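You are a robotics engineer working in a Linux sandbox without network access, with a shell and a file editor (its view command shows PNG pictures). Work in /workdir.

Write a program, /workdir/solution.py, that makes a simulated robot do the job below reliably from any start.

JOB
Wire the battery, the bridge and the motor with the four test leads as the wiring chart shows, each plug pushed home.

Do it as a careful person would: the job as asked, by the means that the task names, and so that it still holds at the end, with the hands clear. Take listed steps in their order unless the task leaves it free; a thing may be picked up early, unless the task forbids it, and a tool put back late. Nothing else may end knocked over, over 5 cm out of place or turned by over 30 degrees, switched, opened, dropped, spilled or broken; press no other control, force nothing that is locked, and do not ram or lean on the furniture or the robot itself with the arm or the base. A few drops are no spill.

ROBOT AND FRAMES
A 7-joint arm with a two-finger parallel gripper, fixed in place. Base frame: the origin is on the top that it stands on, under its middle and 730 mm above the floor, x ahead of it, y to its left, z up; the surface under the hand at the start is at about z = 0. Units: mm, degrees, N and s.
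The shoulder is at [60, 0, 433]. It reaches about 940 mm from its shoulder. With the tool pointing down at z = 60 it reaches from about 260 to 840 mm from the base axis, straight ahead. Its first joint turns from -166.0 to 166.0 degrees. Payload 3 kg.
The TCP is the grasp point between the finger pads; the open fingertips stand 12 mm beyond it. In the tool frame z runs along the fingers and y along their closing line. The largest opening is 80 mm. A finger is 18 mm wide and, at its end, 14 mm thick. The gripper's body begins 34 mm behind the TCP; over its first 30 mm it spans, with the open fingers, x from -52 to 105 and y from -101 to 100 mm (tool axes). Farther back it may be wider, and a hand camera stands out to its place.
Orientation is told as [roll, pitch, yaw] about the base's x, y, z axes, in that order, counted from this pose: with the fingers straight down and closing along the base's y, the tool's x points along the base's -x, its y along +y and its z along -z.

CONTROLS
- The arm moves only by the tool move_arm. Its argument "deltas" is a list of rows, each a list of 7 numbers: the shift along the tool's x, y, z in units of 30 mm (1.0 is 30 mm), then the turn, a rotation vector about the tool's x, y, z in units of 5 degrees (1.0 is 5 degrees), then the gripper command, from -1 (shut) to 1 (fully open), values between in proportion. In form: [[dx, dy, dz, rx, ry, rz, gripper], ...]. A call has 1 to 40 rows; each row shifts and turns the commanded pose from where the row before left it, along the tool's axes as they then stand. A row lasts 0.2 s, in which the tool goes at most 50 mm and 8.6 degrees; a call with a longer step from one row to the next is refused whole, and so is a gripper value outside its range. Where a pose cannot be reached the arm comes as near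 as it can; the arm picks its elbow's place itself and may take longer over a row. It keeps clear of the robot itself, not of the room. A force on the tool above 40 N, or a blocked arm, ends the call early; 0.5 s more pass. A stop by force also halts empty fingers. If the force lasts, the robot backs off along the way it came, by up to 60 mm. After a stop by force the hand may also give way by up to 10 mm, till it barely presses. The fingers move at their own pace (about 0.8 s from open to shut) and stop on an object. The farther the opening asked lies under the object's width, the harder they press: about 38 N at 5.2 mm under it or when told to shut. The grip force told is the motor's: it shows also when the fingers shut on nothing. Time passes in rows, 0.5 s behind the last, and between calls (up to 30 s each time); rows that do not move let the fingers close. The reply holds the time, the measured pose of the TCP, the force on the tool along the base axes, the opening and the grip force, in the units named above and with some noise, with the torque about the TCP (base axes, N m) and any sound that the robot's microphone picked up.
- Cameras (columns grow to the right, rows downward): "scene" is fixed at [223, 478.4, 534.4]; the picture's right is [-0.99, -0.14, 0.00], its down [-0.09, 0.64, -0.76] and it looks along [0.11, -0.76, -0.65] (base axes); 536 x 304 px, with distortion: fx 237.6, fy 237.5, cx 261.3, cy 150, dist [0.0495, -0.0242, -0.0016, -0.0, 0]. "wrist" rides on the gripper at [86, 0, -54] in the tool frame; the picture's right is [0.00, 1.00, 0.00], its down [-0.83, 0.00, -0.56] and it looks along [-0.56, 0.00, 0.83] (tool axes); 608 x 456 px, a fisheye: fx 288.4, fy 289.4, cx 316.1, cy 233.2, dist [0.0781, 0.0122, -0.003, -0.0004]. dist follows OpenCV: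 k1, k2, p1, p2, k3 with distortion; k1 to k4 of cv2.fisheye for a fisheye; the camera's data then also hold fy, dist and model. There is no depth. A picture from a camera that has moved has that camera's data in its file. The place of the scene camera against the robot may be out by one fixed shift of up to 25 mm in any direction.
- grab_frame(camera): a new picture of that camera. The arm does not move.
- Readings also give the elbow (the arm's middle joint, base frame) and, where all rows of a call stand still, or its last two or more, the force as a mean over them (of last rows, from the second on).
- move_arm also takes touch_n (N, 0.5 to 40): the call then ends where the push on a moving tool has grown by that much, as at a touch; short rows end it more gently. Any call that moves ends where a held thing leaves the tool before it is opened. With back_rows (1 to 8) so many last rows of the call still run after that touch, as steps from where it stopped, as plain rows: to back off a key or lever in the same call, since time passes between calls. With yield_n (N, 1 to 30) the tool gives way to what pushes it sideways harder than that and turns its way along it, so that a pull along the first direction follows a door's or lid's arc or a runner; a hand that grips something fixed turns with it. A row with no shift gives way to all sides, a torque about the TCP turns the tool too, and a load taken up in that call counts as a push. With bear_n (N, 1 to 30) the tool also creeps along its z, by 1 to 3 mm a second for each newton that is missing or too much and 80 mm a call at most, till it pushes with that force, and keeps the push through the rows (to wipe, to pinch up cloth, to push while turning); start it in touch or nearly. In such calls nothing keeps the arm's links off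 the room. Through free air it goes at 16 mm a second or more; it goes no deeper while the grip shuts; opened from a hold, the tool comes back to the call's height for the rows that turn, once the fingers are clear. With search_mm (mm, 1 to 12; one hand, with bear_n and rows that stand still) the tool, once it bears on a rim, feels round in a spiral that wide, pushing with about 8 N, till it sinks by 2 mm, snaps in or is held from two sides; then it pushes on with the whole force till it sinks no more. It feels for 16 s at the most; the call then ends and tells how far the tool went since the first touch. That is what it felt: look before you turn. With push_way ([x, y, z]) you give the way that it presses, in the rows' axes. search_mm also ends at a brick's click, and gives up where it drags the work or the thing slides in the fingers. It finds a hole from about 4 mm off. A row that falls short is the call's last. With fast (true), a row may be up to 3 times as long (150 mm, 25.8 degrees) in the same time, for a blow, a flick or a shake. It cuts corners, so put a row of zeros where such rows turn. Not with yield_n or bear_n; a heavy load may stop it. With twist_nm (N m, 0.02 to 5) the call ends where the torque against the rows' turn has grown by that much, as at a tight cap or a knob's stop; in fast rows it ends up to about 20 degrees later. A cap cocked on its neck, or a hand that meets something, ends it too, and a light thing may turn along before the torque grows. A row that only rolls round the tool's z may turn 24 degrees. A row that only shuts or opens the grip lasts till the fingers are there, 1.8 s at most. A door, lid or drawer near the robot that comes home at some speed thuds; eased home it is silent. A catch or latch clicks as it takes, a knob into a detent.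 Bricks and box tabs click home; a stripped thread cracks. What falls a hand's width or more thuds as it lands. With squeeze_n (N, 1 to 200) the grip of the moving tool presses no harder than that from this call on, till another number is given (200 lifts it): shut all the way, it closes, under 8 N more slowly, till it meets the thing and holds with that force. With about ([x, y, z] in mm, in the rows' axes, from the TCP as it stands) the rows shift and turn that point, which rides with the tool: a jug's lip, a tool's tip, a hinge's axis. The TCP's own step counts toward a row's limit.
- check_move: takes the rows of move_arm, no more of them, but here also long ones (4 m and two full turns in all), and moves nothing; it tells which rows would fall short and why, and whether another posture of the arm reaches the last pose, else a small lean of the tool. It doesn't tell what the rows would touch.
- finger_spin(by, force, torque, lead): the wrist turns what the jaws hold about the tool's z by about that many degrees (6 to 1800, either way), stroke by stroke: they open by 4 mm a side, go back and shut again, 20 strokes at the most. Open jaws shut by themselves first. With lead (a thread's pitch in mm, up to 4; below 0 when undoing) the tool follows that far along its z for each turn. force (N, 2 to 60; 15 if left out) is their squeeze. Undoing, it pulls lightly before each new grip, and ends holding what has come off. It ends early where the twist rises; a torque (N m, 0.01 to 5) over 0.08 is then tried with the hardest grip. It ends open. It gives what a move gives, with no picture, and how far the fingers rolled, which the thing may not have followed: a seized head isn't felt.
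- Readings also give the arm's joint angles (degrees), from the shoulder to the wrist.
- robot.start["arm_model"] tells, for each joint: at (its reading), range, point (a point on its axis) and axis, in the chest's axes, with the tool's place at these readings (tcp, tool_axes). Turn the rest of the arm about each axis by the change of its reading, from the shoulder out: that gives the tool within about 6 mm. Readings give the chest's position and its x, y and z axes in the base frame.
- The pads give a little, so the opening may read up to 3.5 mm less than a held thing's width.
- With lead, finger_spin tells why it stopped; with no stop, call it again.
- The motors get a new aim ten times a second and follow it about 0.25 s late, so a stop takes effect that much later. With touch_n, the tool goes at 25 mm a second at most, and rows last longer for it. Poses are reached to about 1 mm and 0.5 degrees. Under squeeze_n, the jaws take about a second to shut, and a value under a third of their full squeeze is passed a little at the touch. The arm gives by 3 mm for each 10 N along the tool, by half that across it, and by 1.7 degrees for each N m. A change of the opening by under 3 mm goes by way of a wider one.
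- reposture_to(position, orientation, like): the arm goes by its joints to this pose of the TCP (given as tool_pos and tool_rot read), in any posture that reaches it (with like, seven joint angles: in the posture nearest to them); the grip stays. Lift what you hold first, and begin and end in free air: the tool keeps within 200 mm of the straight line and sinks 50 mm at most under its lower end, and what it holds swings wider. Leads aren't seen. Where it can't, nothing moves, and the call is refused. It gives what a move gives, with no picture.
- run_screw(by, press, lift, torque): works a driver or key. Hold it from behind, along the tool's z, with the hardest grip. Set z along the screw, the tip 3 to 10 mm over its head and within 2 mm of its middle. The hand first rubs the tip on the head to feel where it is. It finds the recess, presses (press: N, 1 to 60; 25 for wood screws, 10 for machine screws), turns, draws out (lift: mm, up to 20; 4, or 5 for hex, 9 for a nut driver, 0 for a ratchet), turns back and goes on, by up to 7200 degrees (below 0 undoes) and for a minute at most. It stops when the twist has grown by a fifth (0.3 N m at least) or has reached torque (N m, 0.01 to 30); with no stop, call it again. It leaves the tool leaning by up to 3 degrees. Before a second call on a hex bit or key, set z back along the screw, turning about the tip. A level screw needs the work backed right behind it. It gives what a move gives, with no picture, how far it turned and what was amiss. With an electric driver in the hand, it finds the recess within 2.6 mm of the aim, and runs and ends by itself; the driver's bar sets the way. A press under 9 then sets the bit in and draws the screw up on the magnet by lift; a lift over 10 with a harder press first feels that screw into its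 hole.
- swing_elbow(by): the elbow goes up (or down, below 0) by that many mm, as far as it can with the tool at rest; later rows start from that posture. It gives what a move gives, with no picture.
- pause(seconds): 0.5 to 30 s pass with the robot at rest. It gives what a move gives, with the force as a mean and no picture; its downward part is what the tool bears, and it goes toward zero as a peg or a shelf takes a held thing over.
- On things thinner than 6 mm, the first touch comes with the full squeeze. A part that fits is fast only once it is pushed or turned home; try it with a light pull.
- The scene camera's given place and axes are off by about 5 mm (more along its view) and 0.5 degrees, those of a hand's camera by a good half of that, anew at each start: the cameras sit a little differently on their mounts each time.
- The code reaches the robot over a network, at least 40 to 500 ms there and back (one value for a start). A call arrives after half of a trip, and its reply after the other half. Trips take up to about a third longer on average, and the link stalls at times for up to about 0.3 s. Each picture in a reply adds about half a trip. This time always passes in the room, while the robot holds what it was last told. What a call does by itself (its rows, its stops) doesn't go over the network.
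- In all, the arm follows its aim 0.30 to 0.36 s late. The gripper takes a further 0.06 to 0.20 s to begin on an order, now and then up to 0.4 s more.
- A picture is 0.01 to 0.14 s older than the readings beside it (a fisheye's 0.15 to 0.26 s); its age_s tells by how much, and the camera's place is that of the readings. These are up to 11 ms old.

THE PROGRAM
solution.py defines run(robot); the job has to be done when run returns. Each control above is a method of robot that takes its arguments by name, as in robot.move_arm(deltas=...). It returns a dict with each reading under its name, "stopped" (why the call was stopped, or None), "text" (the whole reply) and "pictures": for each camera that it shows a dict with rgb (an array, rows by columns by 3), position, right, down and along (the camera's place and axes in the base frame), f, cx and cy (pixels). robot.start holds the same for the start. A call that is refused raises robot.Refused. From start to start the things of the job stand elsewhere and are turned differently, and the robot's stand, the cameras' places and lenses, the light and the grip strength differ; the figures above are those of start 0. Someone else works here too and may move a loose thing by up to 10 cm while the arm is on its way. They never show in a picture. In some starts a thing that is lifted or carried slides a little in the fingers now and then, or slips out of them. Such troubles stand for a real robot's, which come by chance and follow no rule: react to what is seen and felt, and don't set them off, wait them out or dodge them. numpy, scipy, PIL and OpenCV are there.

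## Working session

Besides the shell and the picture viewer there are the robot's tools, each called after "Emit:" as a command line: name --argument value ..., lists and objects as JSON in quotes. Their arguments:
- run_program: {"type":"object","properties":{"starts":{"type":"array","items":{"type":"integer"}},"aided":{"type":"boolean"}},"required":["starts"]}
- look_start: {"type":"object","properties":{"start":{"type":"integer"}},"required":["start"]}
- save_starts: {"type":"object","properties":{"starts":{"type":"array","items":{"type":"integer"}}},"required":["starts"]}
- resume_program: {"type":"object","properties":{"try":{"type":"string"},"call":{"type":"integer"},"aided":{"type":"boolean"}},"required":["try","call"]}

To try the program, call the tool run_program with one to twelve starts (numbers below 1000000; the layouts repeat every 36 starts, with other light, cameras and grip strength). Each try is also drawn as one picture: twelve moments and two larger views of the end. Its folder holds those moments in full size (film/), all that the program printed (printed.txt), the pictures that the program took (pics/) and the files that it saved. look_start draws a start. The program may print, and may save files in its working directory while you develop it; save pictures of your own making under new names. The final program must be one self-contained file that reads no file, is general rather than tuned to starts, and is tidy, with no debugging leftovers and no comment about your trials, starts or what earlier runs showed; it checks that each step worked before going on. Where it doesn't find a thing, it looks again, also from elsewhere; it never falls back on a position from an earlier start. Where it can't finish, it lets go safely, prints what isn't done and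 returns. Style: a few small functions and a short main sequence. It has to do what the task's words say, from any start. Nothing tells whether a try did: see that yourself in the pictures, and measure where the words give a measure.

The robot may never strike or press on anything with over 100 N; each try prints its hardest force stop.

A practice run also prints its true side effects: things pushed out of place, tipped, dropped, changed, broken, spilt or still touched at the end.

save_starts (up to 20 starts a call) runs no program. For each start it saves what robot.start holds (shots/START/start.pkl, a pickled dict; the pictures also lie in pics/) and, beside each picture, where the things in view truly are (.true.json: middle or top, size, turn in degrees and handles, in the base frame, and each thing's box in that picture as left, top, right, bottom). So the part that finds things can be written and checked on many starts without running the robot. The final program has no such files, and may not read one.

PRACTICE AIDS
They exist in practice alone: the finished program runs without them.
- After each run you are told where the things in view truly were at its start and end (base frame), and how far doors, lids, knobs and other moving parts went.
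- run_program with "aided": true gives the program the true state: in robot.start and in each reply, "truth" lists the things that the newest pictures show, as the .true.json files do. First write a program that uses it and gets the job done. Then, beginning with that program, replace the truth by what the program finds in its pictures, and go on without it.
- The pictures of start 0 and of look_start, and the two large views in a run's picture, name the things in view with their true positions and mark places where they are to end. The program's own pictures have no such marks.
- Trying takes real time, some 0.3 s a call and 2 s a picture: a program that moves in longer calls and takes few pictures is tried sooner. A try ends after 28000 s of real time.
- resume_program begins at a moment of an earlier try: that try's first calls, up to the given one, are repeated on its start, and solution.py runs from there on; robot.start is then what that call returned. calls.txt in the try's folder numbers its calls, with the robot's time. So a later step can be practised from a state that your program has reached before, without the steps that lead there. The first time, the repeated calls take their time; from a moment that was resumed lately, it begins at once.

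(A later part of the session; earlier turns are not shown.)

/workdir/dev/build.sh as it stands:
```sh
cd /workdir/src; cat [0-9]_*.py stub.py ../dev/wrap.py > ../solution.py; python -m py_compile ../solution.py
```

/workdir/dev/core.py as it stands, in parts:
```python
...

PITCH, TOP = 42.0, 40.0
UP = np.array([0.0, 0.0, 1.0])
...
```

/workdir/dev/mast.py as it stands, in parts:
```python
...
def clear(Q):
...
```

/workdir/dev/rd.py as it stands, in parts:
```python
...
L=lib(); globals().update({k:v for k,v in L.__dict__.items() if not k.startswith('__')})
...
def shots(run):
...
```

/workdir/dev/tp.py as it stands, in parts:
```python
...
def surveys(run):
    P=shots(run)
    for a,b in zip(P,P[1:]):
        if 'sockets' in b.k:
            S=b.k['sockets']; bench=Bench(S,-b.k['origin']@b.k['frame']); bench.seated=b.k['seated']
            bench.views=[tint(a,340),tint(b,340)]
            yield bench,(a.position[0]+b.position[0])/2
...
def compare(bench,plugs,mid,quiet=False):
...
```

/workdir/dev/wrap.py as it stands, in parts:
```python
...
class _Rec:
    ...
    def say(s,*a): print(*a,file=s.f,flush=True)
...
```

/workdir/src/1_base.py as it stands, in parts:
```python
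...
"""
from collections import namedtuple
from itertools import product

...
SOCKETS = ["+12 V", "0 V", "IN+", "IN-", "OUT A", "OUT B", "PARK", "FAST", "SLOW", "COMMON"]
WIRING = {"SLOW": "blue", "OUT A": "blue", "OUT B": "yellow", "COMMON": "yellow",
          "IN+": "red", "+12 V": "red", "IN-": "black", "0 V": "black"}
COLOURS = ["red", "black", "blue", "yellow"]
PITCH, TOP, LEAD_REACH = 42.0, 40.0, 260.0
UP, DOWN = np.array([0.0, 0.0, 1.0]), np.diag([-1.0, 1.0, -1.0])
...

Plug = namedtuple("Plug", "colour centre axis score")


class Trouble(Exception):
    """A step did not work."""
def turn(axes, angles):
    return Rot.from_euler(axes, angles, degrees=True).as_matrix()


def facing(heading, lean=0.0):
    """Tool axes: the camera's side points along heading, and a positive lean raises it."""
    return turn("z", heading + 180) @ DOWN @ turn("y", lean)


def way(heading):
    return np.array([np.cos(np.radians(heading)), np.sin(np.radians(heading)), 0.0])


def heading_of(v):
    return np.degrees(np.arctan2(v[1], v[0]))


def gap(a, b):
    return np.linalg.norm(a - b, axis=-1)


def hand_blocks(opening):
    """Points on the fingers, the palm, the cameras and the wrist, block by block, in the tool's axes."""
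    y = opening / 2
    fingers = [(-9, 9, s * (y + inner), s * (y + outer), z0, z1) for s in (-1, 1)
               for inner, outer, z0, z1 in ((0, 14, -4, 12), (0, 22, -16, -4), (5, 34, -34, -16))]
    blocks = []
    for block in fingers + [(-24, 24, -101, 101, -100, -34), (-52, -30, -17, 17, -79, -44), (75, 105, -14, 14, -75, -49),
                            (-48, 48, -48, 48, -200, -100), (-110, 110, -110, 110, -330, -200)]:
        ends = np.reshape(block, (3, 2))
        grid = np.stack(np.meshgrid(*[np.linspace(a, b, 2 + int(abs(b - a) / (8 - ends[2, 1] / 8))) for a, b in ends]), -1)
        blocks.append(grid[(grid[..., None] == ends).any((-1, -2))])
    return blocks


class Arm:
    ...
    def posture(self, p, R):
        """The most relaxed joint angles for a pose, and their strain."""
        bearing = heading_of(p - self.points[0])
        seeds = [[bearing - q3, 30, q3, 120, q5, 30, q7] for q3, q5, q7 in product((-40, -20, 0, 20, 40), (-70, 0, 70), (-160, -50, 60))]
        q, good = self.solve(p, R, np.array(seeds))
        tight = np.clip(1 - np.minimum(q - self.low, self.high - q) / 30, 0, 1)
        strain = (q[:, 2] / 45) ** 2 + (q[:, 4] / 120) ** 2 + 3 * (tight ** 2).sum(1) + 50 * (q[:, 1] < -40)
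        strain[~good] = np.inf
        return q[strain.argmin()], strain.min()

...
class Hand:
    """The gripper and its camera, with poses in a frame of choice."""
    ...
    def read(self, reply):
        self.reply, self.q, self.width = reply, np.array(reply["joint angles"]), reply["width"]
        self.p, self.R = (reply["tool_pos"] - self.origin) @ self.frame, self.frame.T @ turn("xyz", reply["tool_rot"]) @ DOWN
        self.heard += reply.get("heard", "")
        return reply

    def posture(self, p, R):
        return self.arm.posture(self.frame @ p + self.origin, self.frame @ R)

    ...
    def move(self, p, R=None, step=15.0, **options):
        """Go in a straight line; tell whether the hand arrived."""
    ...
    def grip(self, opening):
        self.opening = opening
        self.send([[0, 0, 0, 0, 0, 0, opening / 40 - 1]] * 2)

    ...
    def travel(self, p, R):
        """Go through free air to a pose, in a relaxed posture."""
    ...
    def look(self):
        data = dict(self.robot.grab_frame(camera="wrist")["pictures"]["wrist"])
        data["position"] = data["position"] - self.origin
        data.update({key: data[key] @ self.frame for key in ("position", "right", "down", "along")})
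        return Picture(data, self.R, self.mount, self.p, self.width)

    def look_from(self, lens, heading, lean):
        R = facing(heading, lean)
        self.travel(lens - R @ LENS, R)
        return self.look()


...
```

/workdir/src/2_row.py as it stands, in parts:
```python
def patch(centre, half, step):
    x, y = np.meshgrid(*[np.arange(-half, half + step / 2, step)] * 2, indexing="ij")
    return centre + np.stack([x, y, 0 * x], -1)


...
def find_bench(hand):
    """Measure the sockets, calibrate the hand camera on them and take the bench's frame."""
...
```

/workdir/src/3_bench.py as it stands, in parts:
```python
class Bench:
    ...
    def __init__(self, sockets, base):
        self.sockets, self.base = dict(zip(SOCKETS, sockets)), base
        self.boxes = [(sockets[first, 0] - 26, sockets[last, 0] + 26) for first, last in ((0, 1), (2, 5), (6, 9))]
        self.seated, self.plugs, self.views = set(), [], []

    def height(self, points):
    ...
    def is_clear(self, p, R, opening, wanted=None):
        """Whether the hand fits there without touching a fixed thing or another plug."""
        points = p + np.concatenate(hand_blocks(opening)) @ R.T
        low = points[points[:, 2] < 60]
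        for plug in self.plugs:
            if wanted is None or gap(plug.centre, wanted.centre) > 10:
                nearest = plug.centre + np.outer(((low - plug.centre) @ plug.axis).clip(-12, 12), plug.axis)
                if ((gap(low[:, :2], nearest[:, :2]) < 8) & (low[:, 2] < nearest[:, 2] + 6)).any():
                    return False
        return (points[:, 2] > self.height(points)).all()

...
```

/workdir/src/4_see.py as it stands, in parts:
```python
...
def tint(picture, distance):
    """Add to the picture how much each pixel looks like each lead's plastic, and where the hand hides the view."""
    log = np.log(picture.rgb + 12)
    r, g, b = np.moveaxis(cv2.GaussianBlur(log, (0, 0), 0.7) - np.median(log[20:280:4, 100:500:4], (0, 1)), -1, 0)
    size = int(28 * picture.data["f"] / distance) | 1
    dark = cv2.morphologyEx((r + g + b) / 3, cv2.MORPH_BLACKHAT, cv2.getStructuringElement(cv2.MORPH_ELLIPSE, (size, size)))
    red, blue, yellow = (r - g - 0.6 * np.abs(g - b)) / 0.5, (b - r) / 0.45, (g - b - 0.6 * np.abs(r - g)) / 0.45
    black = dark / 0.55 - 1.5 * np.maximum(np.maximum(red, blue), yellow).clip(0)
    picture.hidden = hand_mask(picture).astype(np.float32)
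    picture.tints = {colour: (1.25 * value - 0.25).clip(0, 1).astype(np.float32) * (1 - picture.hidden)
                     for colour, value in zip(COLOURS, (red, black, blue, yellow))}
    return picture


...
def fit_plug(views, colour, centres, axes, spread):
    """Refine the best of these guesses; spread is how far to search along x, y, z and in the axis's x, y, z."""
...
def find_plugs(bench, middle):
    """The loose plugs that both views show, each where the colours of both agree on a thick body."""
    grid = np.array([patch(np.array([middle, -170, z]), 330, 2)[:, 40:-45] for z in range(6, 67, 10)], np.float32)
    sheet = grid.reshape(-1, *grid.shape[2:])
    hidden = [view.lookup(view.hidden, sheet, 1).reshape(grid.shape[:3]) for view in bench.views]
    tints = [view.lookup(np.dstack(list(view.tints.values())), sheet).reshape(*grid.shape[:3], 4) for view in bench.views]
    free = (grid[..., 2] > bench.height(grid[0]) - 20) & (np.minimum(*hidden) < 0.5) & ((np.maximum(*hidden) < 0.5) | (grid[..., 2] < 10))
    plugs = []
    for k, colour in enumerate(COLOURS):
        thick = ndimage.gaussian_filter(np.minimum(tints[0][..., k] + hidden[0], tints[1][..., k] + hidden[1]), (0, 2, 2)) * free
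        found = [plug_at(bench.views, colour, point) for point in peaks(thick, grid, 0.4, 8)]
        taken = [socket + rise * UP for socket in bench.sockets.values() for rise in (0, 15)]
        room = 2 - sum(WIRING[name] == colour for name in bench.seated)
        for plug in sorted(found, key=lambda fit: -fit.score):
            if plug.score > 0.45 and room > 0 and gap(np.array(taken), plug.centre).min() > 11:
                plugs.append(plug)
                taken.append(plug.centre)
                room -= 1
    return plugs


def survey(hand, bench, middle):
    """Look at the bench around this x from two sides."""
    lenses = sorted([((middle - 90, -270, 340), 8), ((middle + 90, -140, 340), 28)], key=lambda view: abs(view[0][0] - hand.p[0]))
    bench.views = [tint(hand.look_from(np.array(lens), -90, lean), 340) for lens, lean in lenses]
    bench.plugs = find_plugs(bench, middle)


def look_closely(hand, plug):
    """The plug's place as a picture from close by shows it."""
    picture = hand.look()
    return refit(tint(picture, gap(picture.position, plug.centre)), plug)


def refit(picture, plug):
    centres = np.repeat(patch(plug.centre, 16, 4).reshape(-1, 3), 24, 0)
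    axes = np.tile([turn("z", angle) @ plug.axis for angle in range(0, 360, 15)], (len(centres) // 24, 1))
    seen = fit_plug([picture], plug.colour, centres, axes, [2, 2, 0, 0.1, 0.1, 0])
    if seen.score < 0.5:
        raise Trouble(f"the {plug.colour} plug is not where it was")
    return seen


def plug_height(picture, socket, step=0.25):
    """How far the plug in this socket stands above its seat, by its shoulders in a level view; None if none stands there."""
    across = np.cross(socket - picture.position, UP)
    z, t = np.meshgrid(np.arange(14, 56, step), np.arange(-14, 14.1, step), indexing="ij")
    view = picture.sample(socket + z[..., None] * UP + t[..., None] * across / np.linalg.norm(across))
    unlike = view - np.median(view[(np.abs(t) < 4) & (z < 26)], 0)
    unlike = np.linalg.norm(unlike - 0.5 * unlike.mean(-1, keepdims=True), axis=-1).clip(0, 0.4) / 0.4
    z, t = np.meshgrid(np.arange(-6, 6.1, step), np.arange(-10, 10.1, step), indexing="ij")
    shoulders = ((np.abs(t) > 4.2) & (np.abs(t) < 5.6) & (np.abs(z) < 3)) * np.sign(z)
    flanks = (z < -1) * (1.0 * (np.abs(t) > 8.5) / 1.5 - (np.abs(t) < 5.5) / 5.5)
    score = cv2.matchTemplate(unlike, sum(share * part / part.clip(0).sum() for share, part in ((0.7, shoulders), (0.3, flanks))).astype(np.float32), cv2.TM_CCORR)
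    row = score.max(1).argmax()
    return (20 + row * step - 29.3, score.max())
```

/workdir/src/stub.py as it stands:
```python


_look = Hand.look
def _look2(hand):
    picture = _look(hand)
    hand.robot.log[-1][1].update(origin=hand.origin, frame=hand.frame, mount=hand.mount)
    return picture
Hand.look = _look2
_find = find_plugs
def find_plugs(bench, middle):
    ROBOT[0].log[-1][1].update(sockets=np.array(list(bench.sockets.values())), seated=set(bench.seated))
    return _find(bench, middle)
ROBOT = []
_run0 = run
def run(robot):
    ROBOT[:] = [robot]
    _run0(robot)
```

```bash
cd /workdir/src; cp 5_act.py ../dev/act_v2.py; cat > 5_plan.py <<'E'


def grip_pose(plug, flip, skew, lean, along, aside):
    """The pose and the opening for a grip on a lying plug; shutting the fingers takes out the skew."""
    heading = heading_of(plug.axis)
    R = facing(heading + flip + skew, lean)
    tips = 9 * abs(R[2, 0]) - 12 * R[2, 2]
    p = plug.centre + along * plug.axis + aside * way(heading + 90) - 3 * R[:, 2] * [1, 1, 0] + (tips - 4.3) * UP
    return p, R, 22 + 0.35 * abs(skew)


def hover(p, R):
    return p + 85 * UP - 45 * R[:, 2] * [1, 1, 0]


def strain_at(hand, p, R):
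    """How awkward it is for the arm to come down to a pose; infinite if too awkward."""
    strain = hand.posture(p, R)[1]
    if strain < 3.5:
        strain = max(strain, hand.posture(hover(p, R), R)[1])
    return strain if strain < 3.5 else np.inf


def cheapest(bench, options, further_cost):
    """The best of some (cost, choice) pairs once their further costs are added. After failures, chance has a say."""
    best = (np.inf, None)
    for cost, choice in sorted(((cost + bench.whim(), choice) for cost, choice in options), key=lambda option: option[0]):
        if cost < best[0]:
            best = min(best, (cost + further_cost(choice), choice), key=lambda option: option[0])
    return best


def plan_grip(hand, bench, plug, manners, place=None):
    """The cost and the manner of the best grip on a plug, which must also suit the place where it is to be laid."""
    def crowding(p, R, opening):
        tips = (p + 4 * R[:, 2]) * [1, 1, 0] + (plug.centre[2] - 4) * UP
        return bench.clutter(tips, heading_of(R[:, 0]), np.arange(-10, 11, 2), np.outer([-1, 1], np.arange(2, 15, 2) + opening / 2).ravel())

    def further_cost(manner):
        grips = [grip_pose(plug, *manner)] + ([grip_pose(place, manner[0], 0, *manner[2:])] if place else [])
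        return np.mean([strain_at(hand, p, R) for p, R, _ in grips]) if all(bench.is_clear(*grip, plug) for grip in grips) else np.inf

    costs = [10 * crowding(*grip_pose(plug, *manner)) + np.abs(manner) @ [0, 1 / 15, 1 / 25, 1 / 20, 1 / 6] + 4 * (1 - plug.score) for manner in manners]
    return cheapest(bench, zip(costs, manners), further_cost)


def free_place(hand, bench, plug, tail, lengths):
    """A clear place near the plug where it would lie ready for the leaning grip, with its lead trailing toward tail."""
    def further_cost(place):
        p, R, opening = grip_pose(place, *LEANING[0])
        return strain_at(hand, p, R) if bench.is_clear(p, R, opening, plug) else np.inf

    options = []
    for length, heading in product(lengths, range(-180, 180, 8)):
        centre = tail * [1, 1, 0] + length * way(heading) + 6 * UP
        if -380 < centre[1] < -130 and gap(centre, bench.base) > 320:
            clutter = bench.clutter(centre, heading, np.arange(-45, 40, 3), np.arange(-36, 37, 3), plug.colour)
            options.append((100 * clutter + gap(centre, plug.centre) / 100 + max(0, 210 + centre[1]) / 30, Plug(plug.colour, centre, way(heading), 1)))
    return cheapest(bench, options, further_cost)[1] or Plug(plug.colour, np.array([250.0, -220.0, 6.0]), way(-90), 1)


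def plan_shift(hand, bench, plug):
    """The cost of laying a plug ready for the leaning grip, the manner of the grip from above, and the place."""
    anchor = bench.anchor(plug.colour)
    tail, lengths = (bench.sockets[anchor], range(200, 281, 20)) if anchor else (plug.centre - 130 * plug.axis, range(130, 271, 20))
    place = free_place(hand, bench, plug, tail, lengths)
    cost, manner = plan_grip(hand, bench, plug, UPRIGHT, place)
    return cost + gap(plug.centre, place.centre) / 100, manner, place


def plan_seat(hand, bench, socket, held):
    """The hand's pose when the held plug is home; held is the middle of its body in the tool's axes.

    A lead loops down behind its plug. For its first plug the hand is turned, to keep that loop from the socket.
    """
    def pose(heading):
        R = facing(heading, -45)
        return bench.sockets[socket] + 15 * UP - R @ held, R

    def further_cost(heading):
        p, R = pose(heading)
        return strain_at(hand, p, R) if bench.is_clear(p - 4 * UP, R, 20) else np.inf

    liked = -90 if bench.anchor(WIRING[socket]) else -50
    heading = cheapest(bench, [(abs(heading - liked) / 25, heading) for heading in range(-130, -49, 10)], further_cost)[1]
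    return pose(heading or -90)
E
cat > 6_act.py <<'E'


def shut_on_plug(hand):
    hand.grip(0)
    if not 8 < hand.width < 13:
        raise Trouble("the fingers did not close on the plug")


def check_hold(hand):
    if hand.width < 8:
        raise Trouble("the plug slipped out")


def take(hand, plug, manner):
    """Look at the plug from close by and grip it; return the height of its middle."""
    p, R, opening = grip_pose(plug, *manner)
    hand.travel(hover(p, R), R)
    hand.grip(opening)
    p, R, _ = grip_pose(look_closely(hand, plug), *manner)
    if not hand.move(p + 25 * UP, R) or (not hand.move(p, step=2.5, touch_n=5) and hand.p[2] > p[2] + 3.5):
        raise Trouble("something is in the fingers' way")
    shut_on_plug(hand)
    hand.look()


def lift(hand, height):
    hand.move(hand.aim[0] * [1, 1, 0] + height * UP, step=20)
    check_hold(hand)


def lay_down(hand, place, manner):
    """Bring the held plug down pin first, so that its lead trails behind it, and let go."""
    p, R, _ = grip_pose(place, manner[0], 0, *manner[2:])
    hand.travel(hover(p, R), R)
    hand.move(p - 25 * place.axis + 50 * UP)
    hand.move(p - 8 * place.axis + 14 * UP)
    hand.move(p + UP, step=2.5, touch_n=4)
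    hand.grip(26)
    hand.move(hover(p, R))


def lay_out(hand, bench, socket, p, R):
    """Lift the whole lead by the held plug, and let its other end down in the open in front of the socket."""
    front = Plug(WIRING[socket], bench.sockets[socket] - [30, 250, 0], way(-90), 1)
    place = free_place(hand, bench, front, bench.sockets[socket], [250])
    above = (place.centre + 80 * way(heading_of(R[:, 0]))) * [1, 1, 0]
    say('lay out', place.centre.round(), round(heading_of(R[:, 0])))
    lift(hand, 220)
    hand.travel(above + 400 * UP, R)
    hand.move(above + 300 * UP)
    hand.move(hover(p, R))


def push_home(hand, p, R):
    """Push the held plug down until it snaps. Where its pin lands beside the hole, stand it up by a little and try again."""
    pin = np.array([0.0, 0.0, -37.0])
    for tilt, aside in ((0, 0), (6, 0), (-6, 0), (11, 0), (-11, 0), (0, 3), (0, -3), (16, 0)):
        aim = p + aside * R[:, 1], R @ turn("y", tilt)
        hand.move(aim[0] + 24 * UP, aim[1], step=2.5, touch_n=15)
        error = ((hand.p - hand.aim[0]) * [1, 1, 0]).clip(-1.5, 1.5)
        if tilt == aside == 0: hand.look()
        hand.heard = ""
        hand.move(aim[0] - error + 21 * UP)
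        hand.move(aim[0] - error - 12 * UP, step=1.2, touch_n=20)
        say('push', tilt, aside, round(hand.p[2] - p[2], 1), hand.heard)
        if "snap" not in hand.heard and hand.p[2] < p[2] + 8:
            hand.move(hand.aim[0] - 24 * UP, step=1.2, touch_n=32)
            say('harder', round(hand.p[2] - p[2], 1), hand.heard)
        check_hold(hand)
        if "snap" in hand.heard:
            return
    raise Trouble("the plug did not go home")


def viewpoint(p, R):
    return p + 70 * way(heading_of(R[:, 0])) + 35 * UP


def unplug(hand, bench, socket):
    """From the viewpoint, take a plug out of its socket."""
    p, R = bench.seated.pop(socket)
    hand.grip(30)
    hand.move(p + 2 * UP, step=4, touch_n=10)
    hand.grip(0)
    hand.move(hand.aim[0] + 30 * UP, step=3)
    lift(hand, 130)


def inspect(hand, bench, socket):
    """From the viewpoint, see that a plug stands as low as the others; one that does not is taken out."""
    height = plug_height(hand.look(), bench.sockets[socket])
    usual = np.median([*bench.heights.values(), 0])
    say('height', socket, height, round(usual, 1))
    if height is None or height > usual + 1.3 + 1 / (1 + len(bench.heights)):
        unplug(hand, bench, socket)
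        raise Trouble(f"the plug in {socket} is not home")
    bench.heights[socket] = height
    hand.move(hover(hand.aim[0], hand.aim[1]))


def plug_in(hand, bench, socket, held):
    """Carry the held plug to the socket, push it home and see that it is."""
    p, R = plan_seat(hand, bench, socket, held)
    if bench.anchor(WIRING[socket]):
        lift(hand, 130)
    else:
        lay_out(hand, bench, socket, p, R)
    hand.travel(hover(p, R), R)
    hand.move(p + 60 * UP)
    hand.move(p + 36 * UP)
    push_home(hand, p, R)
    hand.look()
    hand.grip(22)
    bench.seated[socket] = p, R
    hand.move(viewpoint(p, R), R, step=8)
    inspect(hand, bench, socket)


def revisit(hand, bench, socket):
    p, R = bench.seated[socket]
    hand.travel(hover(viewpoint(p, R), R), R)
    hand.move(viewpoint(p, R))


def work_on(hand, bench, socket):
    """Look at the bench and take the next step for this socket: plug a plug in, lay one ready, or lay its lead out anew."""
    colour = WIRING[socket]
    survey(hand, bench, (170 if colour in ("red", "black") else 330) + 60 * (bench.whim() - bench.whim()))
    say('plugs', *[f"{t.colour[:3]}{np.round(t.centre).astype(int)}{heading_of(t.axis):.0f}/{t.score:.2f}" for t in bench.plugs])
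    plugs, nothing = [plug for plug in bench.plugs if plug.colour == colour], (np.inf, None, None, None)
    flat = [plug for plug in plugs if plug.centre[2] < 11 and abs(plug.axis[2]) < 0.2]
    cost, manner, plug, *_ = min([nothing] + [(*plan_grip(hand, bench, plug, LEANING), plug) for plug in flat], key=lambda plan: plan[0])
    if cost < 8:
        say('pick', plug.centre.round(), round(heading_of(plug.axis)), manner[1], manner[4], round(cost, 1))
        take(hand, plug, manner)
        return plug_in(hand, bench, socket, (8 * way(heading_of(hand.R[:, 0])) + (plug.centre[2] - hand.p[2]) * UP) @ hand.R)
    cost, manner, place, plug = min([nothing] + [(*plan_shift(hand, bench, plug), plug) for plug in plugs], key=lambda plan: plan[0])
    if manner:
        say('shift', np.round(plug.centre), round(heading_of(plug.axis)), '->', place.centre.round(), round(heading_of(place.axis)), manner, round(cost, 1))
        take(hand, plug, manner)
        lift(hand, 90)
        return lay_down(hand, place, manner)
    anchor = bench.anchor(colour)
    if not anchor or not bench.failures[socket]:
        raise Trouble(f"no loose {colour} plug was found within reach")
    p, R = bench.seated[anchor]
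    revisit(hand, bench, anchor)
    unplug(hand, bench, anchor)
    check_hold(hand)
    plug_in(hand, bench, anchor, (bench.sockets[anchor] + 15 * UP - p) @ R)


def let_go(hand, bench, socket):
    """Lay a plug that is still held on the bench, and raise the open hand."""
    if hand.opening == 0 and hand.width > 8 and hand.p[2] > 30:
        hand.move(hand.p * [1, 1, 0] + max(130, hand.p[2]) * UP)
        tail = bench.sockets[bench.anchor(WIRING[socket]) or socket]
        place = free_place(hand, bench, Plug(WIRING[socket], hand.p, UP, 1), tail, range(200, 281, 20))
        with suppress(Trouble):
            lay_down(hand, place, LEANING[0])
    hand.grip(30)
    hand.move(hand.p * [1, 1, 0] + max(150, hand.p[2]) * UP)


def run(robot):
    hand = Hand(robot)
    bench = find_bench(hand)
    checked = set()
    for _ in range(60):
        todo = [name for name in WIRING if name not in bench.seated] or [name for name in SOCKETS if name in WIRING and name not in checked]
        if not todo or sum(bench.failures.values()) > 10:
            break
        socket = min(todo, key=lambda name: bench.failures[name] // 5)
        bench.unrest = min(bench.failures[socket], 2)
        say('==', socket)
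        try:
            if socket in bench.seated:
                revisit(hand, bench, socket)
                inspect(hand, bench, socket)
                checked.add(socket)
            else:
                checked.clear()
                work_on(hand, bench, socket)
        except Trouble as trouble:
            say('TROUBLE', trouble)
            bench.failures[socket] += 1
            let_go(hand, bench, socket)
    hand.grip(80)
    hand.look_from(np.array([260, -160, 380]), -90, 10)
    print(len(checked), len(bench.seated), sum(bench.failures.values()))
E
rm 5_act.py; python - <<'E'
s=open('1_base.py').read()
s=s.replace('''WIRING = {"SLOW": "blue", "OUT A": "blue", "OUT B": "yellow", "COMMON": "yellow",
          "IN+": "red", "+12 V": "red", "IN-": "black", "0 V": "black"}''','''# The chart's connections, in the order in which they are made.
WIRING = {"IN+": "red", "+12 V": "red", "IN-": "black", "0 V": "black",
          "OUT A": "blue", "SLOW": "blue", "OUT B": "yellow", "COMMON": "yellow"}''')
s=s.replace("from collections import namedtuple\n","from collections import Counter, namedtuple\nfrom contextlib import suppress\nfrom functools import lru_cache\n")
s=s.replace("PITCH, TOP, LEAD_REACH = 42.0, 40.0, 260.0","PITCH, TOP = 42.0, 40.0")
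s=s.replace("def hand_blocks","@lru_cache\ndef hand_blocks")
s=s.replace('''
Plug = namedtuple''','''# Manners of gripping a lying plug: flip, skew and lean of the hand, and its shift along and across the plug.
LEANING = [(0, skew, 45, abs(skew) / 7 - 6, aside) for skew in (0, -12, 12, -24, 24) for aside in (0, -3, 3)]
UPRIGHT = list(product((0, 180), (0, -25, 25), (0, -20, 20, 40), (0, -8, 8), (0, -3, 3)))

Plug = namedtuple''')
s=s.replace("+ 50 * (q[:, 1] < -40)","+ 50 * (q[:, 1] < -40) + ((62 - q[:, 3]).clip(0) / 11) ** 2")
open('1_base.py','w').write(s)

s=open('3_bench.py').read()
s=s.replace("        self.seated, self.plugs, self.views = set(), [], []\n",'''        self.seated, self.heights, self.plugs, self.views = {}, {}, [], []
        self.failures, self.unrest, self.dice = Counter(), 0, np.random.default_rng(0)

    def anchor(self, colour):
        """The socket that already holds a plug of this colour, if any."""
        return next((name for name in self.seated if WIRING[name] == colour), None)

    def whim(self):
        """A random cost, so that what has failed is not tried in just the same way again."""
        return self.unrest * self.dice.random()
''')
s=s.replace("nearest[:, :2]) < 8)","nearest[:, :2]) < 7)")
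open('3_bench.py','w').write(s)

s=open('4_see.py').read()
s=s.replace('''    picture.hidden =''','''    black = np.maximum(black, 0.8 * cv2.morphologyEx(black.clip(0, 1), cv2.MORPH_CLOSE, disc(11)) * (dark / 0.1).clip(0.5, 1))
    picture.hidden =''')
s=s.replace('''    size = int(28 * picture.data["f"] / distance) | 1
    dark = cv2.morphologyEx((r + g + b) / 3, cv2.MORPH_BLACKHAT, cv2.getStructuringElement(cv2.MORPH_ELLIPSE, (size, size)))''','''    dark = cv2.morphologyEx((r + g + b) / 3, cv2.MORPH_BLACKHAT, disc(28))''')
s=s.replace('''    log = np.log(picture.rgb + 12)''','''    def disc(width):
        return cv2.getStructuringElement(cv2.MORPH_ELLIPSE, (int(width * picture.data["f"] / distance) | 1,) * 2)

    log = np.log(picture.rgb + 12)''')
a=s.index('def survey'); b=s.index('def plug_height')
s=s[:a]+'''def survey(hand, bench, middle):
    """Look at the bench around this x from two sides."""
    near = max(middle - 90, bench.base[0] + 350)
    lenses = sorted([((near, -270, 340), 8), ((near + 170, -140, 340), 28)], key=lambda view: abs(view[0][0] - hand.p[0]))
    bench.views = [tint(hand.look_from(np.array(lens), -90, lean), 340) for lens, lean in lenses]
    bench.plugs = find_plugs(bench, middle)


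def look_closely(hand, plug):
    """The plug's place as a picture from close by shows it."""
    picture = hand.look()
    centres = patch(plug.centre, 12, 2).reshape(-1, 3)
    seen = fit_plug([tint(picture, gap(picture.position, plug.centre))], plug.colour, centres, np.tile(plug.axis, (len(centres), 1)), [1, 1, 0, 0.08, 0.08, 0])
    say('close', np.round(seen.centre - plug.centre, 1), round(heading_of(seen.axis) - heading_of(plug.axis)), round(seen.score, 2))
    if seen.score < 0.55 or gap(seen.centre, plug.centre) > 6 or seen.axis @ plug.axis < 0.97:
        raise Trouble(f"the {plug.colour} plug is not where it was")
    return seen


'''+s[b:]
s=s.replace("    return (20 + row * step - 29.3, score.max()) ","    say('hscore', round(float(score.max()), 2))\n    return socket[2] - TOP + row * step - 9 if score.max() > 0.3 else None")
s=s.replace('''        room = 2 - sum(WIRING[name] == colour for name in bench.seated)
        for plug in sorted(found, key=lambda fit: -fit.score):
            if plug.score > 0.45 and room > 0 and''','''        room = 2 - sum(WIRING[name] == colour for name in bench.seated)
        for plug in sorted(found, key=lambda fit: -fit.score):
            if plug.score > (0.55 if plug.centre[1] < -50 else 0.7) and room > 0 and''')
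open('4_see.py','w').write(s)
E
cd ../dev; sed -i 's/bench.seated=b.k\[.seated.\]/bench.seated=dict.fromkeys(b.k["seated"])/' tp.py; cat > tq.py <<'E'
from tp import *
for run in sys.argv[1:]:
    print(run); sc=[]
    for bench,mid in surveys(run):
        if 'all' not in sys.argv[0] and len(bench.seated)%2: continue
        plugs=find_plugs(bench,mid); c=compare(bench,plugs,mid,True); sc+=[p.score for p in plugs if p.colour=='black']
        if c: print('  ',bench.views[0].i,*c)
    print('  black',np.round(np.percentile(sc,[0,50]),2).tolist())
E
python tq.py 014_start13 014_start28 014_start19; python -c "
from tp import *
for run,i in (('014_start13',297),('014_start13',360),('014_start28',364)):
    p=[p for p in shots(run) if p.i==i][0]
    t=min([t for t in p.true if t.colour=='black'],key=lambda t:gap(t.centre,p.tcp*[1,1,0]))
    class H: look=lambda s:p
    L.say=print
    try: look_closely(H(),t._replace(axis=way(heading_of(p.tool[:,0]))))
    except Trouble as e: print(e)
"
```

```text
014_start13
  black [0.85, 0.91]
014_start28
   295 yel [ 390. -240.    9.] 0.90 e[-1.  -1.8  1.8] d-93 tilt-4/12
   312 yel [ 390. -240.    9.] 0.86 e[ 1.2  1.4 -3. ] d-94 tilt0/12
   392 yel [ 390. -240.    9.] 0.89 e[-0.6 -1.4  0.9] d-92 tilt-5/12
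   409 yel [ 390. -240.    9.] 0.90 e[ 0.1 -0.8 -0.2] d-92 tilt-6/12
   415 yel [ 390. -240.    9.] 0.90 e[ 0.3 -0.4  0. ] d-92 tilt-6/12
   421 yel [ 390. -240.    9.] 0.89 e[-0.3 -1.3  0.9] d-92 tilt-5/12
   428 yel [ 390. -240.    9.] 0.90 e[-0.1 -1.   0.8] d-90 tilt-8/12
   432 yel [ 390. -240.    9.] 0.93 e[-0.5  2.7  2.8] d-90 tilt-7/12
  black [0.76, 0.82]
014_start19
  black [0.8, 0.87]
close [-0.3  0.3  0. ] 0 0.81
close [-0.3  4.8  0. ] 0 0.82
close [-0.9  0.8  0. ] 0 0.79
```

```bash
cd /workdir/src; python - <<'E'
s=open('6_act.py').read()
s=s.replace('''    pin = np.array([0.0, 0.0, -37.0])
    for tilt, aside in ((0, 0), (6, 0), (-6, 0), (11, 0), (-11, 0), (0, 3), (0, -3), (16, 0)):
        aim = p + aside * R[:, 1], R @ turn("y", tilt)
''','''    for tilt, back, aside in ((0, 0, 0), (-5, 0.5, 0), (6, 0, 0), (-5, 4, 0), (11, 0, 0), (0, 0, 3), (0, 0, -3), (-5, 8, 0)):
        aim = p - back * way(heading_of(R[:, 0])) + aside * R[:, 1], R @ turn("y", tilt)
''').replace("say('push', tilt, aside,","say('push', tilt, back, aside,")
open('6_act.py','w').write(s)
E
sh ../dev/build.sh
```

```text
(no output)
```

Emit:
run_program --starts '[0,19,4,9,28,13,5,27,34,21]' --aided true

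```text
start 0: the program ran to its end; ended at 700 s after 370 calls; force stops 0; side effects: none; picture: runs/015_start0/film.png
truly, at the start (base frame, mm): red test lead middle [230.0, 216.0, 2.0]; red test plug middle [330.0, 144.0, 6.0], turned -116.0 degrees; red test plug middle [348.0, 181.0, 6.0], turned -116.0 degrees; black test lead middle [349.0, 256.0, 2.0]; black test plug middle [464.0, 213.0, 6.0], turned -101.0 degrees; black test plug middle [471.0, 254.0, 6.0], turned -101.0 degrees; blue test lead middle [707.0, 161.0, 2.0]; blue test plug middle [585.0, 171.0, 6.0], turned 76.0 degrees; blue test plug middle [596.0, 211.0, 6.0], turned 76.0 degrees; yellow test lead middle [709.0, 242.0, 2.0]; yellow test plug middle [588.0, 263.0, 6.0], turned 71.0 degrees; yellow test plug middle [602.0, 302.0, 6.0], turned 71.0 degrees; wiring chart middle [443.0, 562.0, 133.0], turned 0.0 degrees
truly, at the end (base frame, mm): red test lead middle [314.0, 410.0, 66.0]; red test plug middle [222.0, 383.0, 53.0], turned 10.0 degrees; red test plug middle [390.0, 383.0, 53.0], turned -141.0 degrees; black test lead middle [343.0, 352.0, 66.0]; black test plug middle [264.0, 383.0, 53.0], turned 101.0 degrees; black test plug middle [432.0, 383.0, 54.0], turned 121.0 degrees; blue test lead middle [573.0, 380.0, 66.0]; blue test plug middle [714.0, 383.0, 53.0], turned -89.0 degrees; blue test plug middle [474.0, 383.0, 53.0], turned -140.0 degrees; yellow test lead middle [611.0, 394.0, 71.0]; yellow test plug middle [516.0, 383.0, 53.0], turned -141.0 degrees; yellow test plug middle [756.0, 383.0, 53.0], turned 11.0 degrees; wiring chart middle [443.0, 562.0, 133.0], turned 0.0 degrees
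8 8 3

start 19: the program ran to its end; ended at 1117 s after 557 calls; force stops 0; side effects: none; picture: runs/015_start19/film.png
truly, at the start (base frame, mm): red test lead middle [193.0, -359.0, 2.0]; red test plug middle [159.0, -477.0, 6.0], turned 174.0 degrees; red test plug middle [200.0, -481.0, 6.0], turned 174.0 degrees; black test lead middle [282.0, -278.0, 2.0]; black test plug middle [252.0, -397.0, 6.0], turned 176.0 degrees; black test plug middle [293.0, -400.0, 6.0], turned 176.0 degrees; blue test lead middle [190.0, -672.0, 3.0]; blue test plug middle [131.0, -565.0, 6.0], turned 19.0 degrees; blue test plug middle [172.0, -552.0, 6.0], turned 20.0 degrees; yellow test lead middle [221.0, -604.0, 3.0]; yellow test plug middle [262.0, -489.0, 6.0], turned -29.0 degrees; yellow test plug middle [299.0, -509.0, 6.0], turned -29.0 degrees
truly, at the end (base frame, mm): red test lead middle [422.0, -251.0, 55.0]; red test plug middle [401.0, -239.0, 60.0], turned 53.0 degrees; red test plug middle [383.0, -222.0, 53.0], turned 0.0 degrees; black test lead middle [369.0, -364.0, 64.0]; black test plug middle [383.0, -264.0, 53.0], turned -80.0 degrees; black test plug middle [383.0, -432.0, 53.0], turned 129.0 degrees; blue test lead middle [381.0, -573.0, 66.0]; blue test plug middle [383.0, -714.0, 53.0], turned 180.0 degrees; blue test plug middle [383.0, -474.0, 53.0], turned 130.0 degrees; yellow test lead middle [397.0, -611.0, 72.0]; yellow test plug middle [383.0, -516.0, 53.0], turned 131.0 degrees; yellow test plug middle [383.0, -755.0, 54.0], turned -108.0 degrees; wiring chart middle [556.0, -484.0, 133.0], turned -86.0 degrees
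0 7 11

start 4: the program ran to its end; ended at 735 s after 346 calls; force stops 0; side effects: none; picture: runs/015_start4/film.png
truly, at the start (base frame, mm): red test lead middle [151.0, -357.0, 2.0]; red test plug middle [102.0, -467.0, 6.0], turned 161.0 degrees; red test plug middle [142.0, -481.0, 6.0], turned 161.0 degrees; black test lead middle [246.0, -235.0, 2.0]; black test plug middle [188.0, -343.0, 6.0], turned 161.0 degrees; black test plug middle [228.0, -356.0, 6.0], turned 161.0 degrees; blue test lead middle [152.0, -600.0, 2.0]; blue test plug middle [190.0, -497.0, 6.0], turned -11.0 degrees; blue test plug middle [232.0, -504.0, 6.0], turned -11.0 degrees; yellow test lead middle [207.0, -718.0, 2.0]; yellow test plug middle [181.0, -598.0, 6.0], turned 2.0 degrees; yellow test plug middle [223.0, -596.0, 6.0], turned 2.0 degrees; wiring chart middle [531.0, -498.0, 133.0], turned -90.0 degrees
truly, at the end (base frame, mm): red test lead middle [329.0, -337.0, 68.0]; red test plug middle [333.0, -390.0, 53.0], turned -50.0 degrees; red test plug middle [333.0, -222.0, 53.0], turned 120.0 degrees; black test lead middle [322.0, -365.0, 68.0]; black test plug middle [333.0, -264.0, 53.0], turned -80.0 degrees; black test plug middle [333.0, -432.0, 53.0], turned 129.0 degrees; blue test lead middle [376.0, -570.0, 76.0]; blue test plug middle [333.0, -474.0, 53.0], turned 130.0 degrees; blue test plug middle [334.0, -714.0, 53.0], turned -90.0 degrees; yellow test lead middle [346.0, -611.0, 78.0]; yellow test plug middle [333.0, -516.0, 53.0], turned 130.0 degrees; yellow test plug middle [333.0, -756.0, 53.0], turned -90.0 degrees; wiring chart middle [531.0, -498.0, 133.0], turned -90.0 degrees
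8 8 1

start 9: the program ran to its end; ended at 901 s after 437 calls; force stops 6, the hardest at 45 N; side effects: none; picture: runs/015_start9/film.png
truly, at the start (base frame, mm): red test lead middle [328.0, 64.0, 2.0]; red test plug middle [436.0, 6.0, 6.0], turned -108.0 degrees; red test plug middle [449.0, 46.0, 6.0], turned -108.0 degrees; black test lead middle [256.0, 131.0, 3.0]; black test plug middle [367.0, 84.0, 6.0], turned -108.0 degrees; black test plug middle [380.0, 124.0, 6.0], turned -108.0 degrees; blue test lead middle [651.0, 103.0, 2.0]; blue test plug middle [565.0, 16.0, 6.0], turned 125.0 degrees; blue test plug middle [541.0, 51.0, 6.0], turned 125.0 degrees; yellow test lead middle [690.0, 160.0, 3.0]; yellow test plug middle [586.0, 121.0, 6.0], turned 120.0 degrees; yellow test plug middle [565.0, 157.0, 6.0], turned 120.0 degrees; wiring chart middle [490.0, 404.0, 133.0], turned 0.0 degrees
truly, at the end (base frame, mm): red test lead middle [287.0, 215.0, 48.0]; red test plug middle [222.0, 233.0, 53.0], turned -51.0 degrees; red test plug middle [390.0, 233.0, 53.0], turned 40.0 degrees; black test lead middle [367.0, 219.0, 68.0]; black test plug middle [264.0, 233.0, 53.0], turned 20.0 degrees; black test plug middle [432.0, 233.0, 53.0], turned -140.0 degrees; blue test lead middle [580.0, 229.0, 65.0]; blue test plug middle [714.0, 233.0, 53.0], turned -90.0 degrees; blue test plug middle [474.0, 233.0, 53.0], turned -139.0 degrees; yellow test lead middle [625.0, 280.0, 75.0]; yellow test plug middle [516.0, 233.0, 53.0], turned -140.0 degrees; yellow test plug middle [756.0, 233.0, 53.0], turned 11.0 degrees; wiring chart middle [490.0, 404.0, 133.0], turned 0.0 degrees
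8 8 2

start 28: the program ran to its end; ended at 857 s after 461 calls; force stops 1, the hardest at 40 N; side effects: none; picture: runs/015_start28/film.png
truly, at the start (base frame, mm): red test lead middle [96.0, 376.0, 2.0]; red test plug middle [218.0, 384.0, 6.0], turned -76.0 degrees; red test plug middle [208.0, 425.0, 6.0], turned -76.0 degrees; black test lead middle [-26.0, 324.0, 2.0]; black test plug middle [24.0, 436.0, 6.0], turned -19.0 degrees; black test plug middle [-16.0, 446.0, 6.0], turned -14.0 degrees; blue test lead middle [334.0, 633.0, 3.0]; blue test plug middle [313.0, 518.0, 6.0], turned 160.0 degrees; blue test plug middle [286.0, 518.0, 6.0], turned 163.0 degrees; yellow test lead middle [257.0, 601.0, 2.0]; yellow test plug middle [188.0, 500.0, 6.0], turned 136.0 degrees; yellow test plug middle [158.0, 529.0, 6.0], turned 135.0 degrees; wiring chart middle [-73.0, 723.0, 133.0], turned 44.0 degrees
truly, at the end (base frame, mm): red test lead middle [-74.0, 501.0, 61.0]; red test plug middle [5.0, 547.0, 53.0], turned 85.0 degrees; red test plug middle [-114.0, 428.0, 53.0], turned -35.0 degrees; black test lead middle [-23.0, 543.0, 73.0]; black test plug middle [35.0, 576.0, 53.0], turned -95.0 degrees; black test plug middle [-84.0, 458.0, 53.0], turned 54.0 degrees; blue test lead middle [120.0, 693.0, 70.0]; blue test plug middle [64.0, 606.0, 53.0], turned -103.0 degrees; blue test plug middle [234.0, 776.0, 53.0], turned 45.0 degrees; yellow test lead middle [159.0, 710.0, 74.0]; yellow test plug middle [94.0, 636.0, 53.0], turned 175.0 degrees; yellow test plug middle [264.0, 806.0, 53.0], turned 43.0 degrees; wiring chart middle [-73.0, 723.0, 133.0], turned 44.0 degrees
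8 8 4

start 13: the program ran to its end; ended at 991 s after 517 calls; force stops 7, the hardest at 43 N; side effects: none; picture: runs/015_start13/film.png
truly, at the start (base frame, mm): red test lead middle [276.0, -136.0, 2.0]; red test plug middle [376.0, -207.0, 6.0], turned -116.0 degrees; red test plug middle [394.0, -169.0, 6.0], turned -116.0 degrees; black test lead middle [331.0, 8.0, 2.0]; black test plug middle [433.0, -61.0, 6.0], turned -114.0 degrees; black test plug middle [450.0, -23.0, 6.0], turned -114.0 degrees; blue test lead middle [505.0, -348.0, 2.0]; blue test plug middle [439.0, -245.0, 6.0], turned 23.0 degrees; blue test plug middle [478.0, -229.0, 6.0], turned 23.0 degrees; yellow test lead middle [539.0, -276.0, 2.0]; yellow test plug middle [485.0, -165.0, 6.0], turned 16.0 degrees; yellow test plug middle [526.0, -154.0, 6.0], turned 16.0 degrees
truly, at the end (base frame, mm): red test lead middle [463.0, 45.0, 51.0]; red test plug middle [547.0, -5.0, 53.0], turned -4.0 degrees; red test plug middle [428.0, 114.0, 53.0], turned 86.0 degrees; black test lead middle [497.0, 22.0, 53.0]; black test plug middle [576.0, -35.0, 53.0], turned 175.0 degrees; black test plug middle [458.0, 84.0, 53.0], turned -35.0 degrees; blue test lead middle [688.0, -133.0, 66.0]; blue test plug middle [606.0, -64.0, 53.0], turned 175.0 degrees; blue test plug middle [776.0, -234.0, 53.0], turned -44.0 degrees; yellow test lead middle [712.0, -151.0, 77.0]; yellow test plug middle [636.0, -94.0, 53.0], turned 174.0 degrees; yellow test plug middle [806.0, -264.0, 53.0], turned -44.0 degrees; wiring chart middle [738.0, 72.0, 133.0], turned -45.0 degrees
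8 8 5

start 5: the program ran to its end; ended at 582 s after 298 calls; force stops 0; side effects: none; picture: runs/015_start5/film.png
truly, at the start (base frame, mm): red test lead middle [329.0, 14.0, 2.0]; red test plug middle [415.0, -73.0, 6.0], turned -126.0 degrees; red test plug middle [439.0, -39.0, 6.0], turned -126.0 degrees; black test lead middle [296.0, 86.0, 3.0]; black test plug middle [411.0, 51.0, 6.0], turned -102.0 degrees; black test plug middle [419.0, 92.0, 6.0], turned -102.0 degrees; blue test lead middle [685.0, -112.0, 2.0]; blue test plug middle [569.0, -72.0, 6.0], turned 61.0 degrees; blue test plug middle [589.0, -35.0, 6.0], turned 61.0 degrees; yellow test lead middle [634.0, 27.0, 2.0]; yellow test plug middle [514.0, 5.0, 6.0], turned 90.0 degrees; yellow test plug middle [513.0, 47.0, 6.0], turned 90.0 degrees; wiring chart middle [501.0, 367.0, 133.0], turned 1.0 degrees
truly, at the end (base frame, mm): red test lead middle [343.0, 195.0, 65.0]; red test plug middle [222.0, 183.0, 53.0], turned 39.0 degrees; red test plug middle [390.0, 183.0, 53.0], turned -141.0 degrees; black test lead middle [380.0, 193.0, 76.0]; black test plug middle [432.0, 183.0, 53.0], turned -141.0 degrees; black test plug middle [264.0, 183.0, 53.0], turned -51.0 degrees; blue test lead middle [574.0, 226.0, 71.0]; blue test plug middle [474.0, 183.0, 53.0], turned -140.0 degrees; blue test plug middle [714.0, 183.0, 53.0], turned 0.0 degrees; yellow test lead middle [617.0, 198.0, 72.0]; yellow test plug middle [516.0, 183.0, 53.0], turned -140.0 degrees; yellow test plug middle [756.0, 183.0, 53.0], turned 10.0 degrees; wiring chart middle [501.0, 367.0, 133.0], turned 1.0 degrees
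8 8 0

start 27: the program ran to its end; ended at 655 s after 349 calls; force stops 0; side effects: none; picture: runs/015_start27/film.png
truly, at the start (base frame, mm): red test lead middle [385.0, 181.0, 2.0]; red test plug middle [506.0, 204.0, 6.0], turned -69.0 degrees; red test plug middle [491.0, 243.0, 6.0], turned -69.0 degrees; black test lead middle [197.0, 291.0, 2.0]; black test plug middle [317.0, 281.0, 6.0], turned -90.0 degrees; black test plug middle [317.0, 323.0, 6.0], turned -90.0 degrees; blue test lead middle [573.0, 55.0, 2.0]; blue test plug middle [457.0, 94.0, 6.0], turned 62.0 degrees; blue test plug middle [477.0, 131.0, 6.0], turned 62.0 degrees; yellow test lead middle [709.0, 273.0, 2.0]; yellow test plug middle [590.0, 242.0, 6.0], turned 95.0 degrees; yellow test plug middle [586.0, 284.0, 6.0], turned 95.0 degrees; wiring chart middle [530.0, 572.0, 133.0], turned -1.0 degrees
truly, at the end (base frame, mm): red test lead middle [305.0, 375.0, 51.0]; red test plug middle [390.0, 383.0, 53.0], turned -140.0 degrees; red test plug middle [222.0, 383.0, 53.0], turned 10.0 degrees; black test lead middle [338.0, 451.0, 95.0]; black test plug middle [432.0, 383.0, 53.0], turned -140.0 degrees; black test plug middle [264.0, 382.0, 53.0], turned 20.0 degrees; blue test lead middle [574.0, 373.0, 64.0]; blue test plug middle [714.0, 383.0, 53.0], turned -90.0 degrees; blue test plug middle [474.0, 383.0, 53.0], turned -140.0 degrees; yellow test lead middle [611.0, 418.0, 74.0]; yellow test plug middle [516.0, 383.0, 53.0], turned -140.0 degrees; yellow test plug middle [756.0, 383.0, 53.0], turned 10.0 degrees; wiring chart middle [530.0, 572.0, 133.0], turned -1.0 degrees
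8 8 1

start 34: the program ran to its end; ended at 258 s after 134 calls; force stops 0; side effects: none; picture: runs/015_start34/film.png
truly, at the start (base frame, mm): red test lead middle [155.0, -164.0, 2.0]; red test plug middle [143.0, -286.0, 6.0], turned -176.0 degrees; red test plug middle [185.0, -283.0, 6.0], turned -176.0 degrees; black test lead middle [218.0, -273.0, 2.0]; black test plug middle [208.0, -396.0, 6.0], turned -170.0 degrees; black test plug middle [249.0, -389.0, 6.0], turned -170.0 degrees; blue test lead middle [182.0, -579.0, 2.0]; blue test plug middle [110.0, -481.0, 6.0], turned 27.0 degrees; blue test plug middle [147.0, -462.0, 6.0], turned 25.0 degrees; yellow test lead middle [181.0, -673.0, 4.0]; yellow test plug middle [172.0, -551.0, 6.0], turned -7.0 degrees; yellow test plug middle [216.0, -555.0, 6.0], turned -3.0 degrees
truly, at the end (base frame, mm): red test lead middle [155.0, -164.0, 2.0]; red test plug middle [143.0, -286.0, 6.0], turned -176.0 degrees; red test plug middle [185.0, -283.0, 6.0], turned -176.0 degrees; black test lead middle [290.0, -444.0, 48.0]; black test plug middle [334.0, -431.0, 56.0], turned 125.0 degrees; black test plug middle [105.0, -436.0, 7.0], turned -103.0 degrees; blue test lead middle [182.0, -580.0, 2.0]; blue test plug middle [109.0, -483.0, 6.0], turned 27.0 degrees; blue test plug middle [147.0, -462.0, 6.0], turned 25.0 degrees; yellow test lead middle [181.0, -673.0, 4.0]; yellow test plug middle [172.0, -551.0, 6.0], turned -7.0 degrees; yellow test plug middle [216.0, -555.0, 6.0], turned -3.0 degrees; wiring chart middle [524.0, -455.0, 133.0], turned -91.0 degrees
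0 1 11

start 21: the program ran to its end; ended at 1164 s after 562 calls; force stops 1, the hardest at 40 N; side effects: none; picture: runs/015_start21/film.png
truly, at the start (base frame, mm): red test lead middle [338.0, -197.0, 2.0]; red test plug middle [428.0, -280.0, 6.0], turned -125.0 degrees; red test plug middle [452.0, -245.0, 6.0], turned -126.0 degrees; black test lead middle [254.0, -123.0, 3.0]; black test plug middle [346.0, -205.0, 6.0], turned -122.0 degrees; black test plug middle [368.0, -168.0, 6.0], turned -120.0 degrees; blue test lead middle [422.0, -373.0, 2.0]; blue test plug middle [325.0, -299.0, 6.0], turned 43.0 degrees; blue test plug middle [356.0, -271.0, 6.0], turned 43.0 degrees; yellow test lead middle [601.0, -458.0, 2.0]; yellow test plug middle [513.0, -372.0, 6.0], turned 36.0 degrees; yellow test plug middle [547.0, -348.0, 6.0], turned 36.0 degrees; wiring chart middle [601.0, -26.0, 133.0], turned -46.0 degrees
truly, at the end (base frame, mm): red test lead middle [386.0, -40.0, 60.0]; red test plug middle [441.0, -111.0, 53.0], turned 175.0 degrees; red test plug middle [322.0, 8.0, 53.0], turned -5.0 degrees; black test lead middle [415.0, -102.0, 86.0]; black test plug middle [471.0, -141.0, 55.0], turned 179.0 degrees; black test plug middle [351.0, -22.0, 53.0], turned -25.0 degrees; blue test lead middle [560.0, -254.0, 64.0]; blue test plug middle [670.0, -340.0, 53.0], turned -43.0 degrees; blue test plug middle [500.0, -170.0, 53.0], turned 175.0 degrees; yellow test lead middle [605.0, -259.0, 74.0]; yellow test plug middle [530.0, -200.0, 53.0], turned 174.0 degrees; yellow test plug middle [700.0, -370.0, 53.0], turned -35.0 degrees; wiring chart middle [601.0, -26.0, 133.0], turned -46.0 degrees
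8 8 8
```

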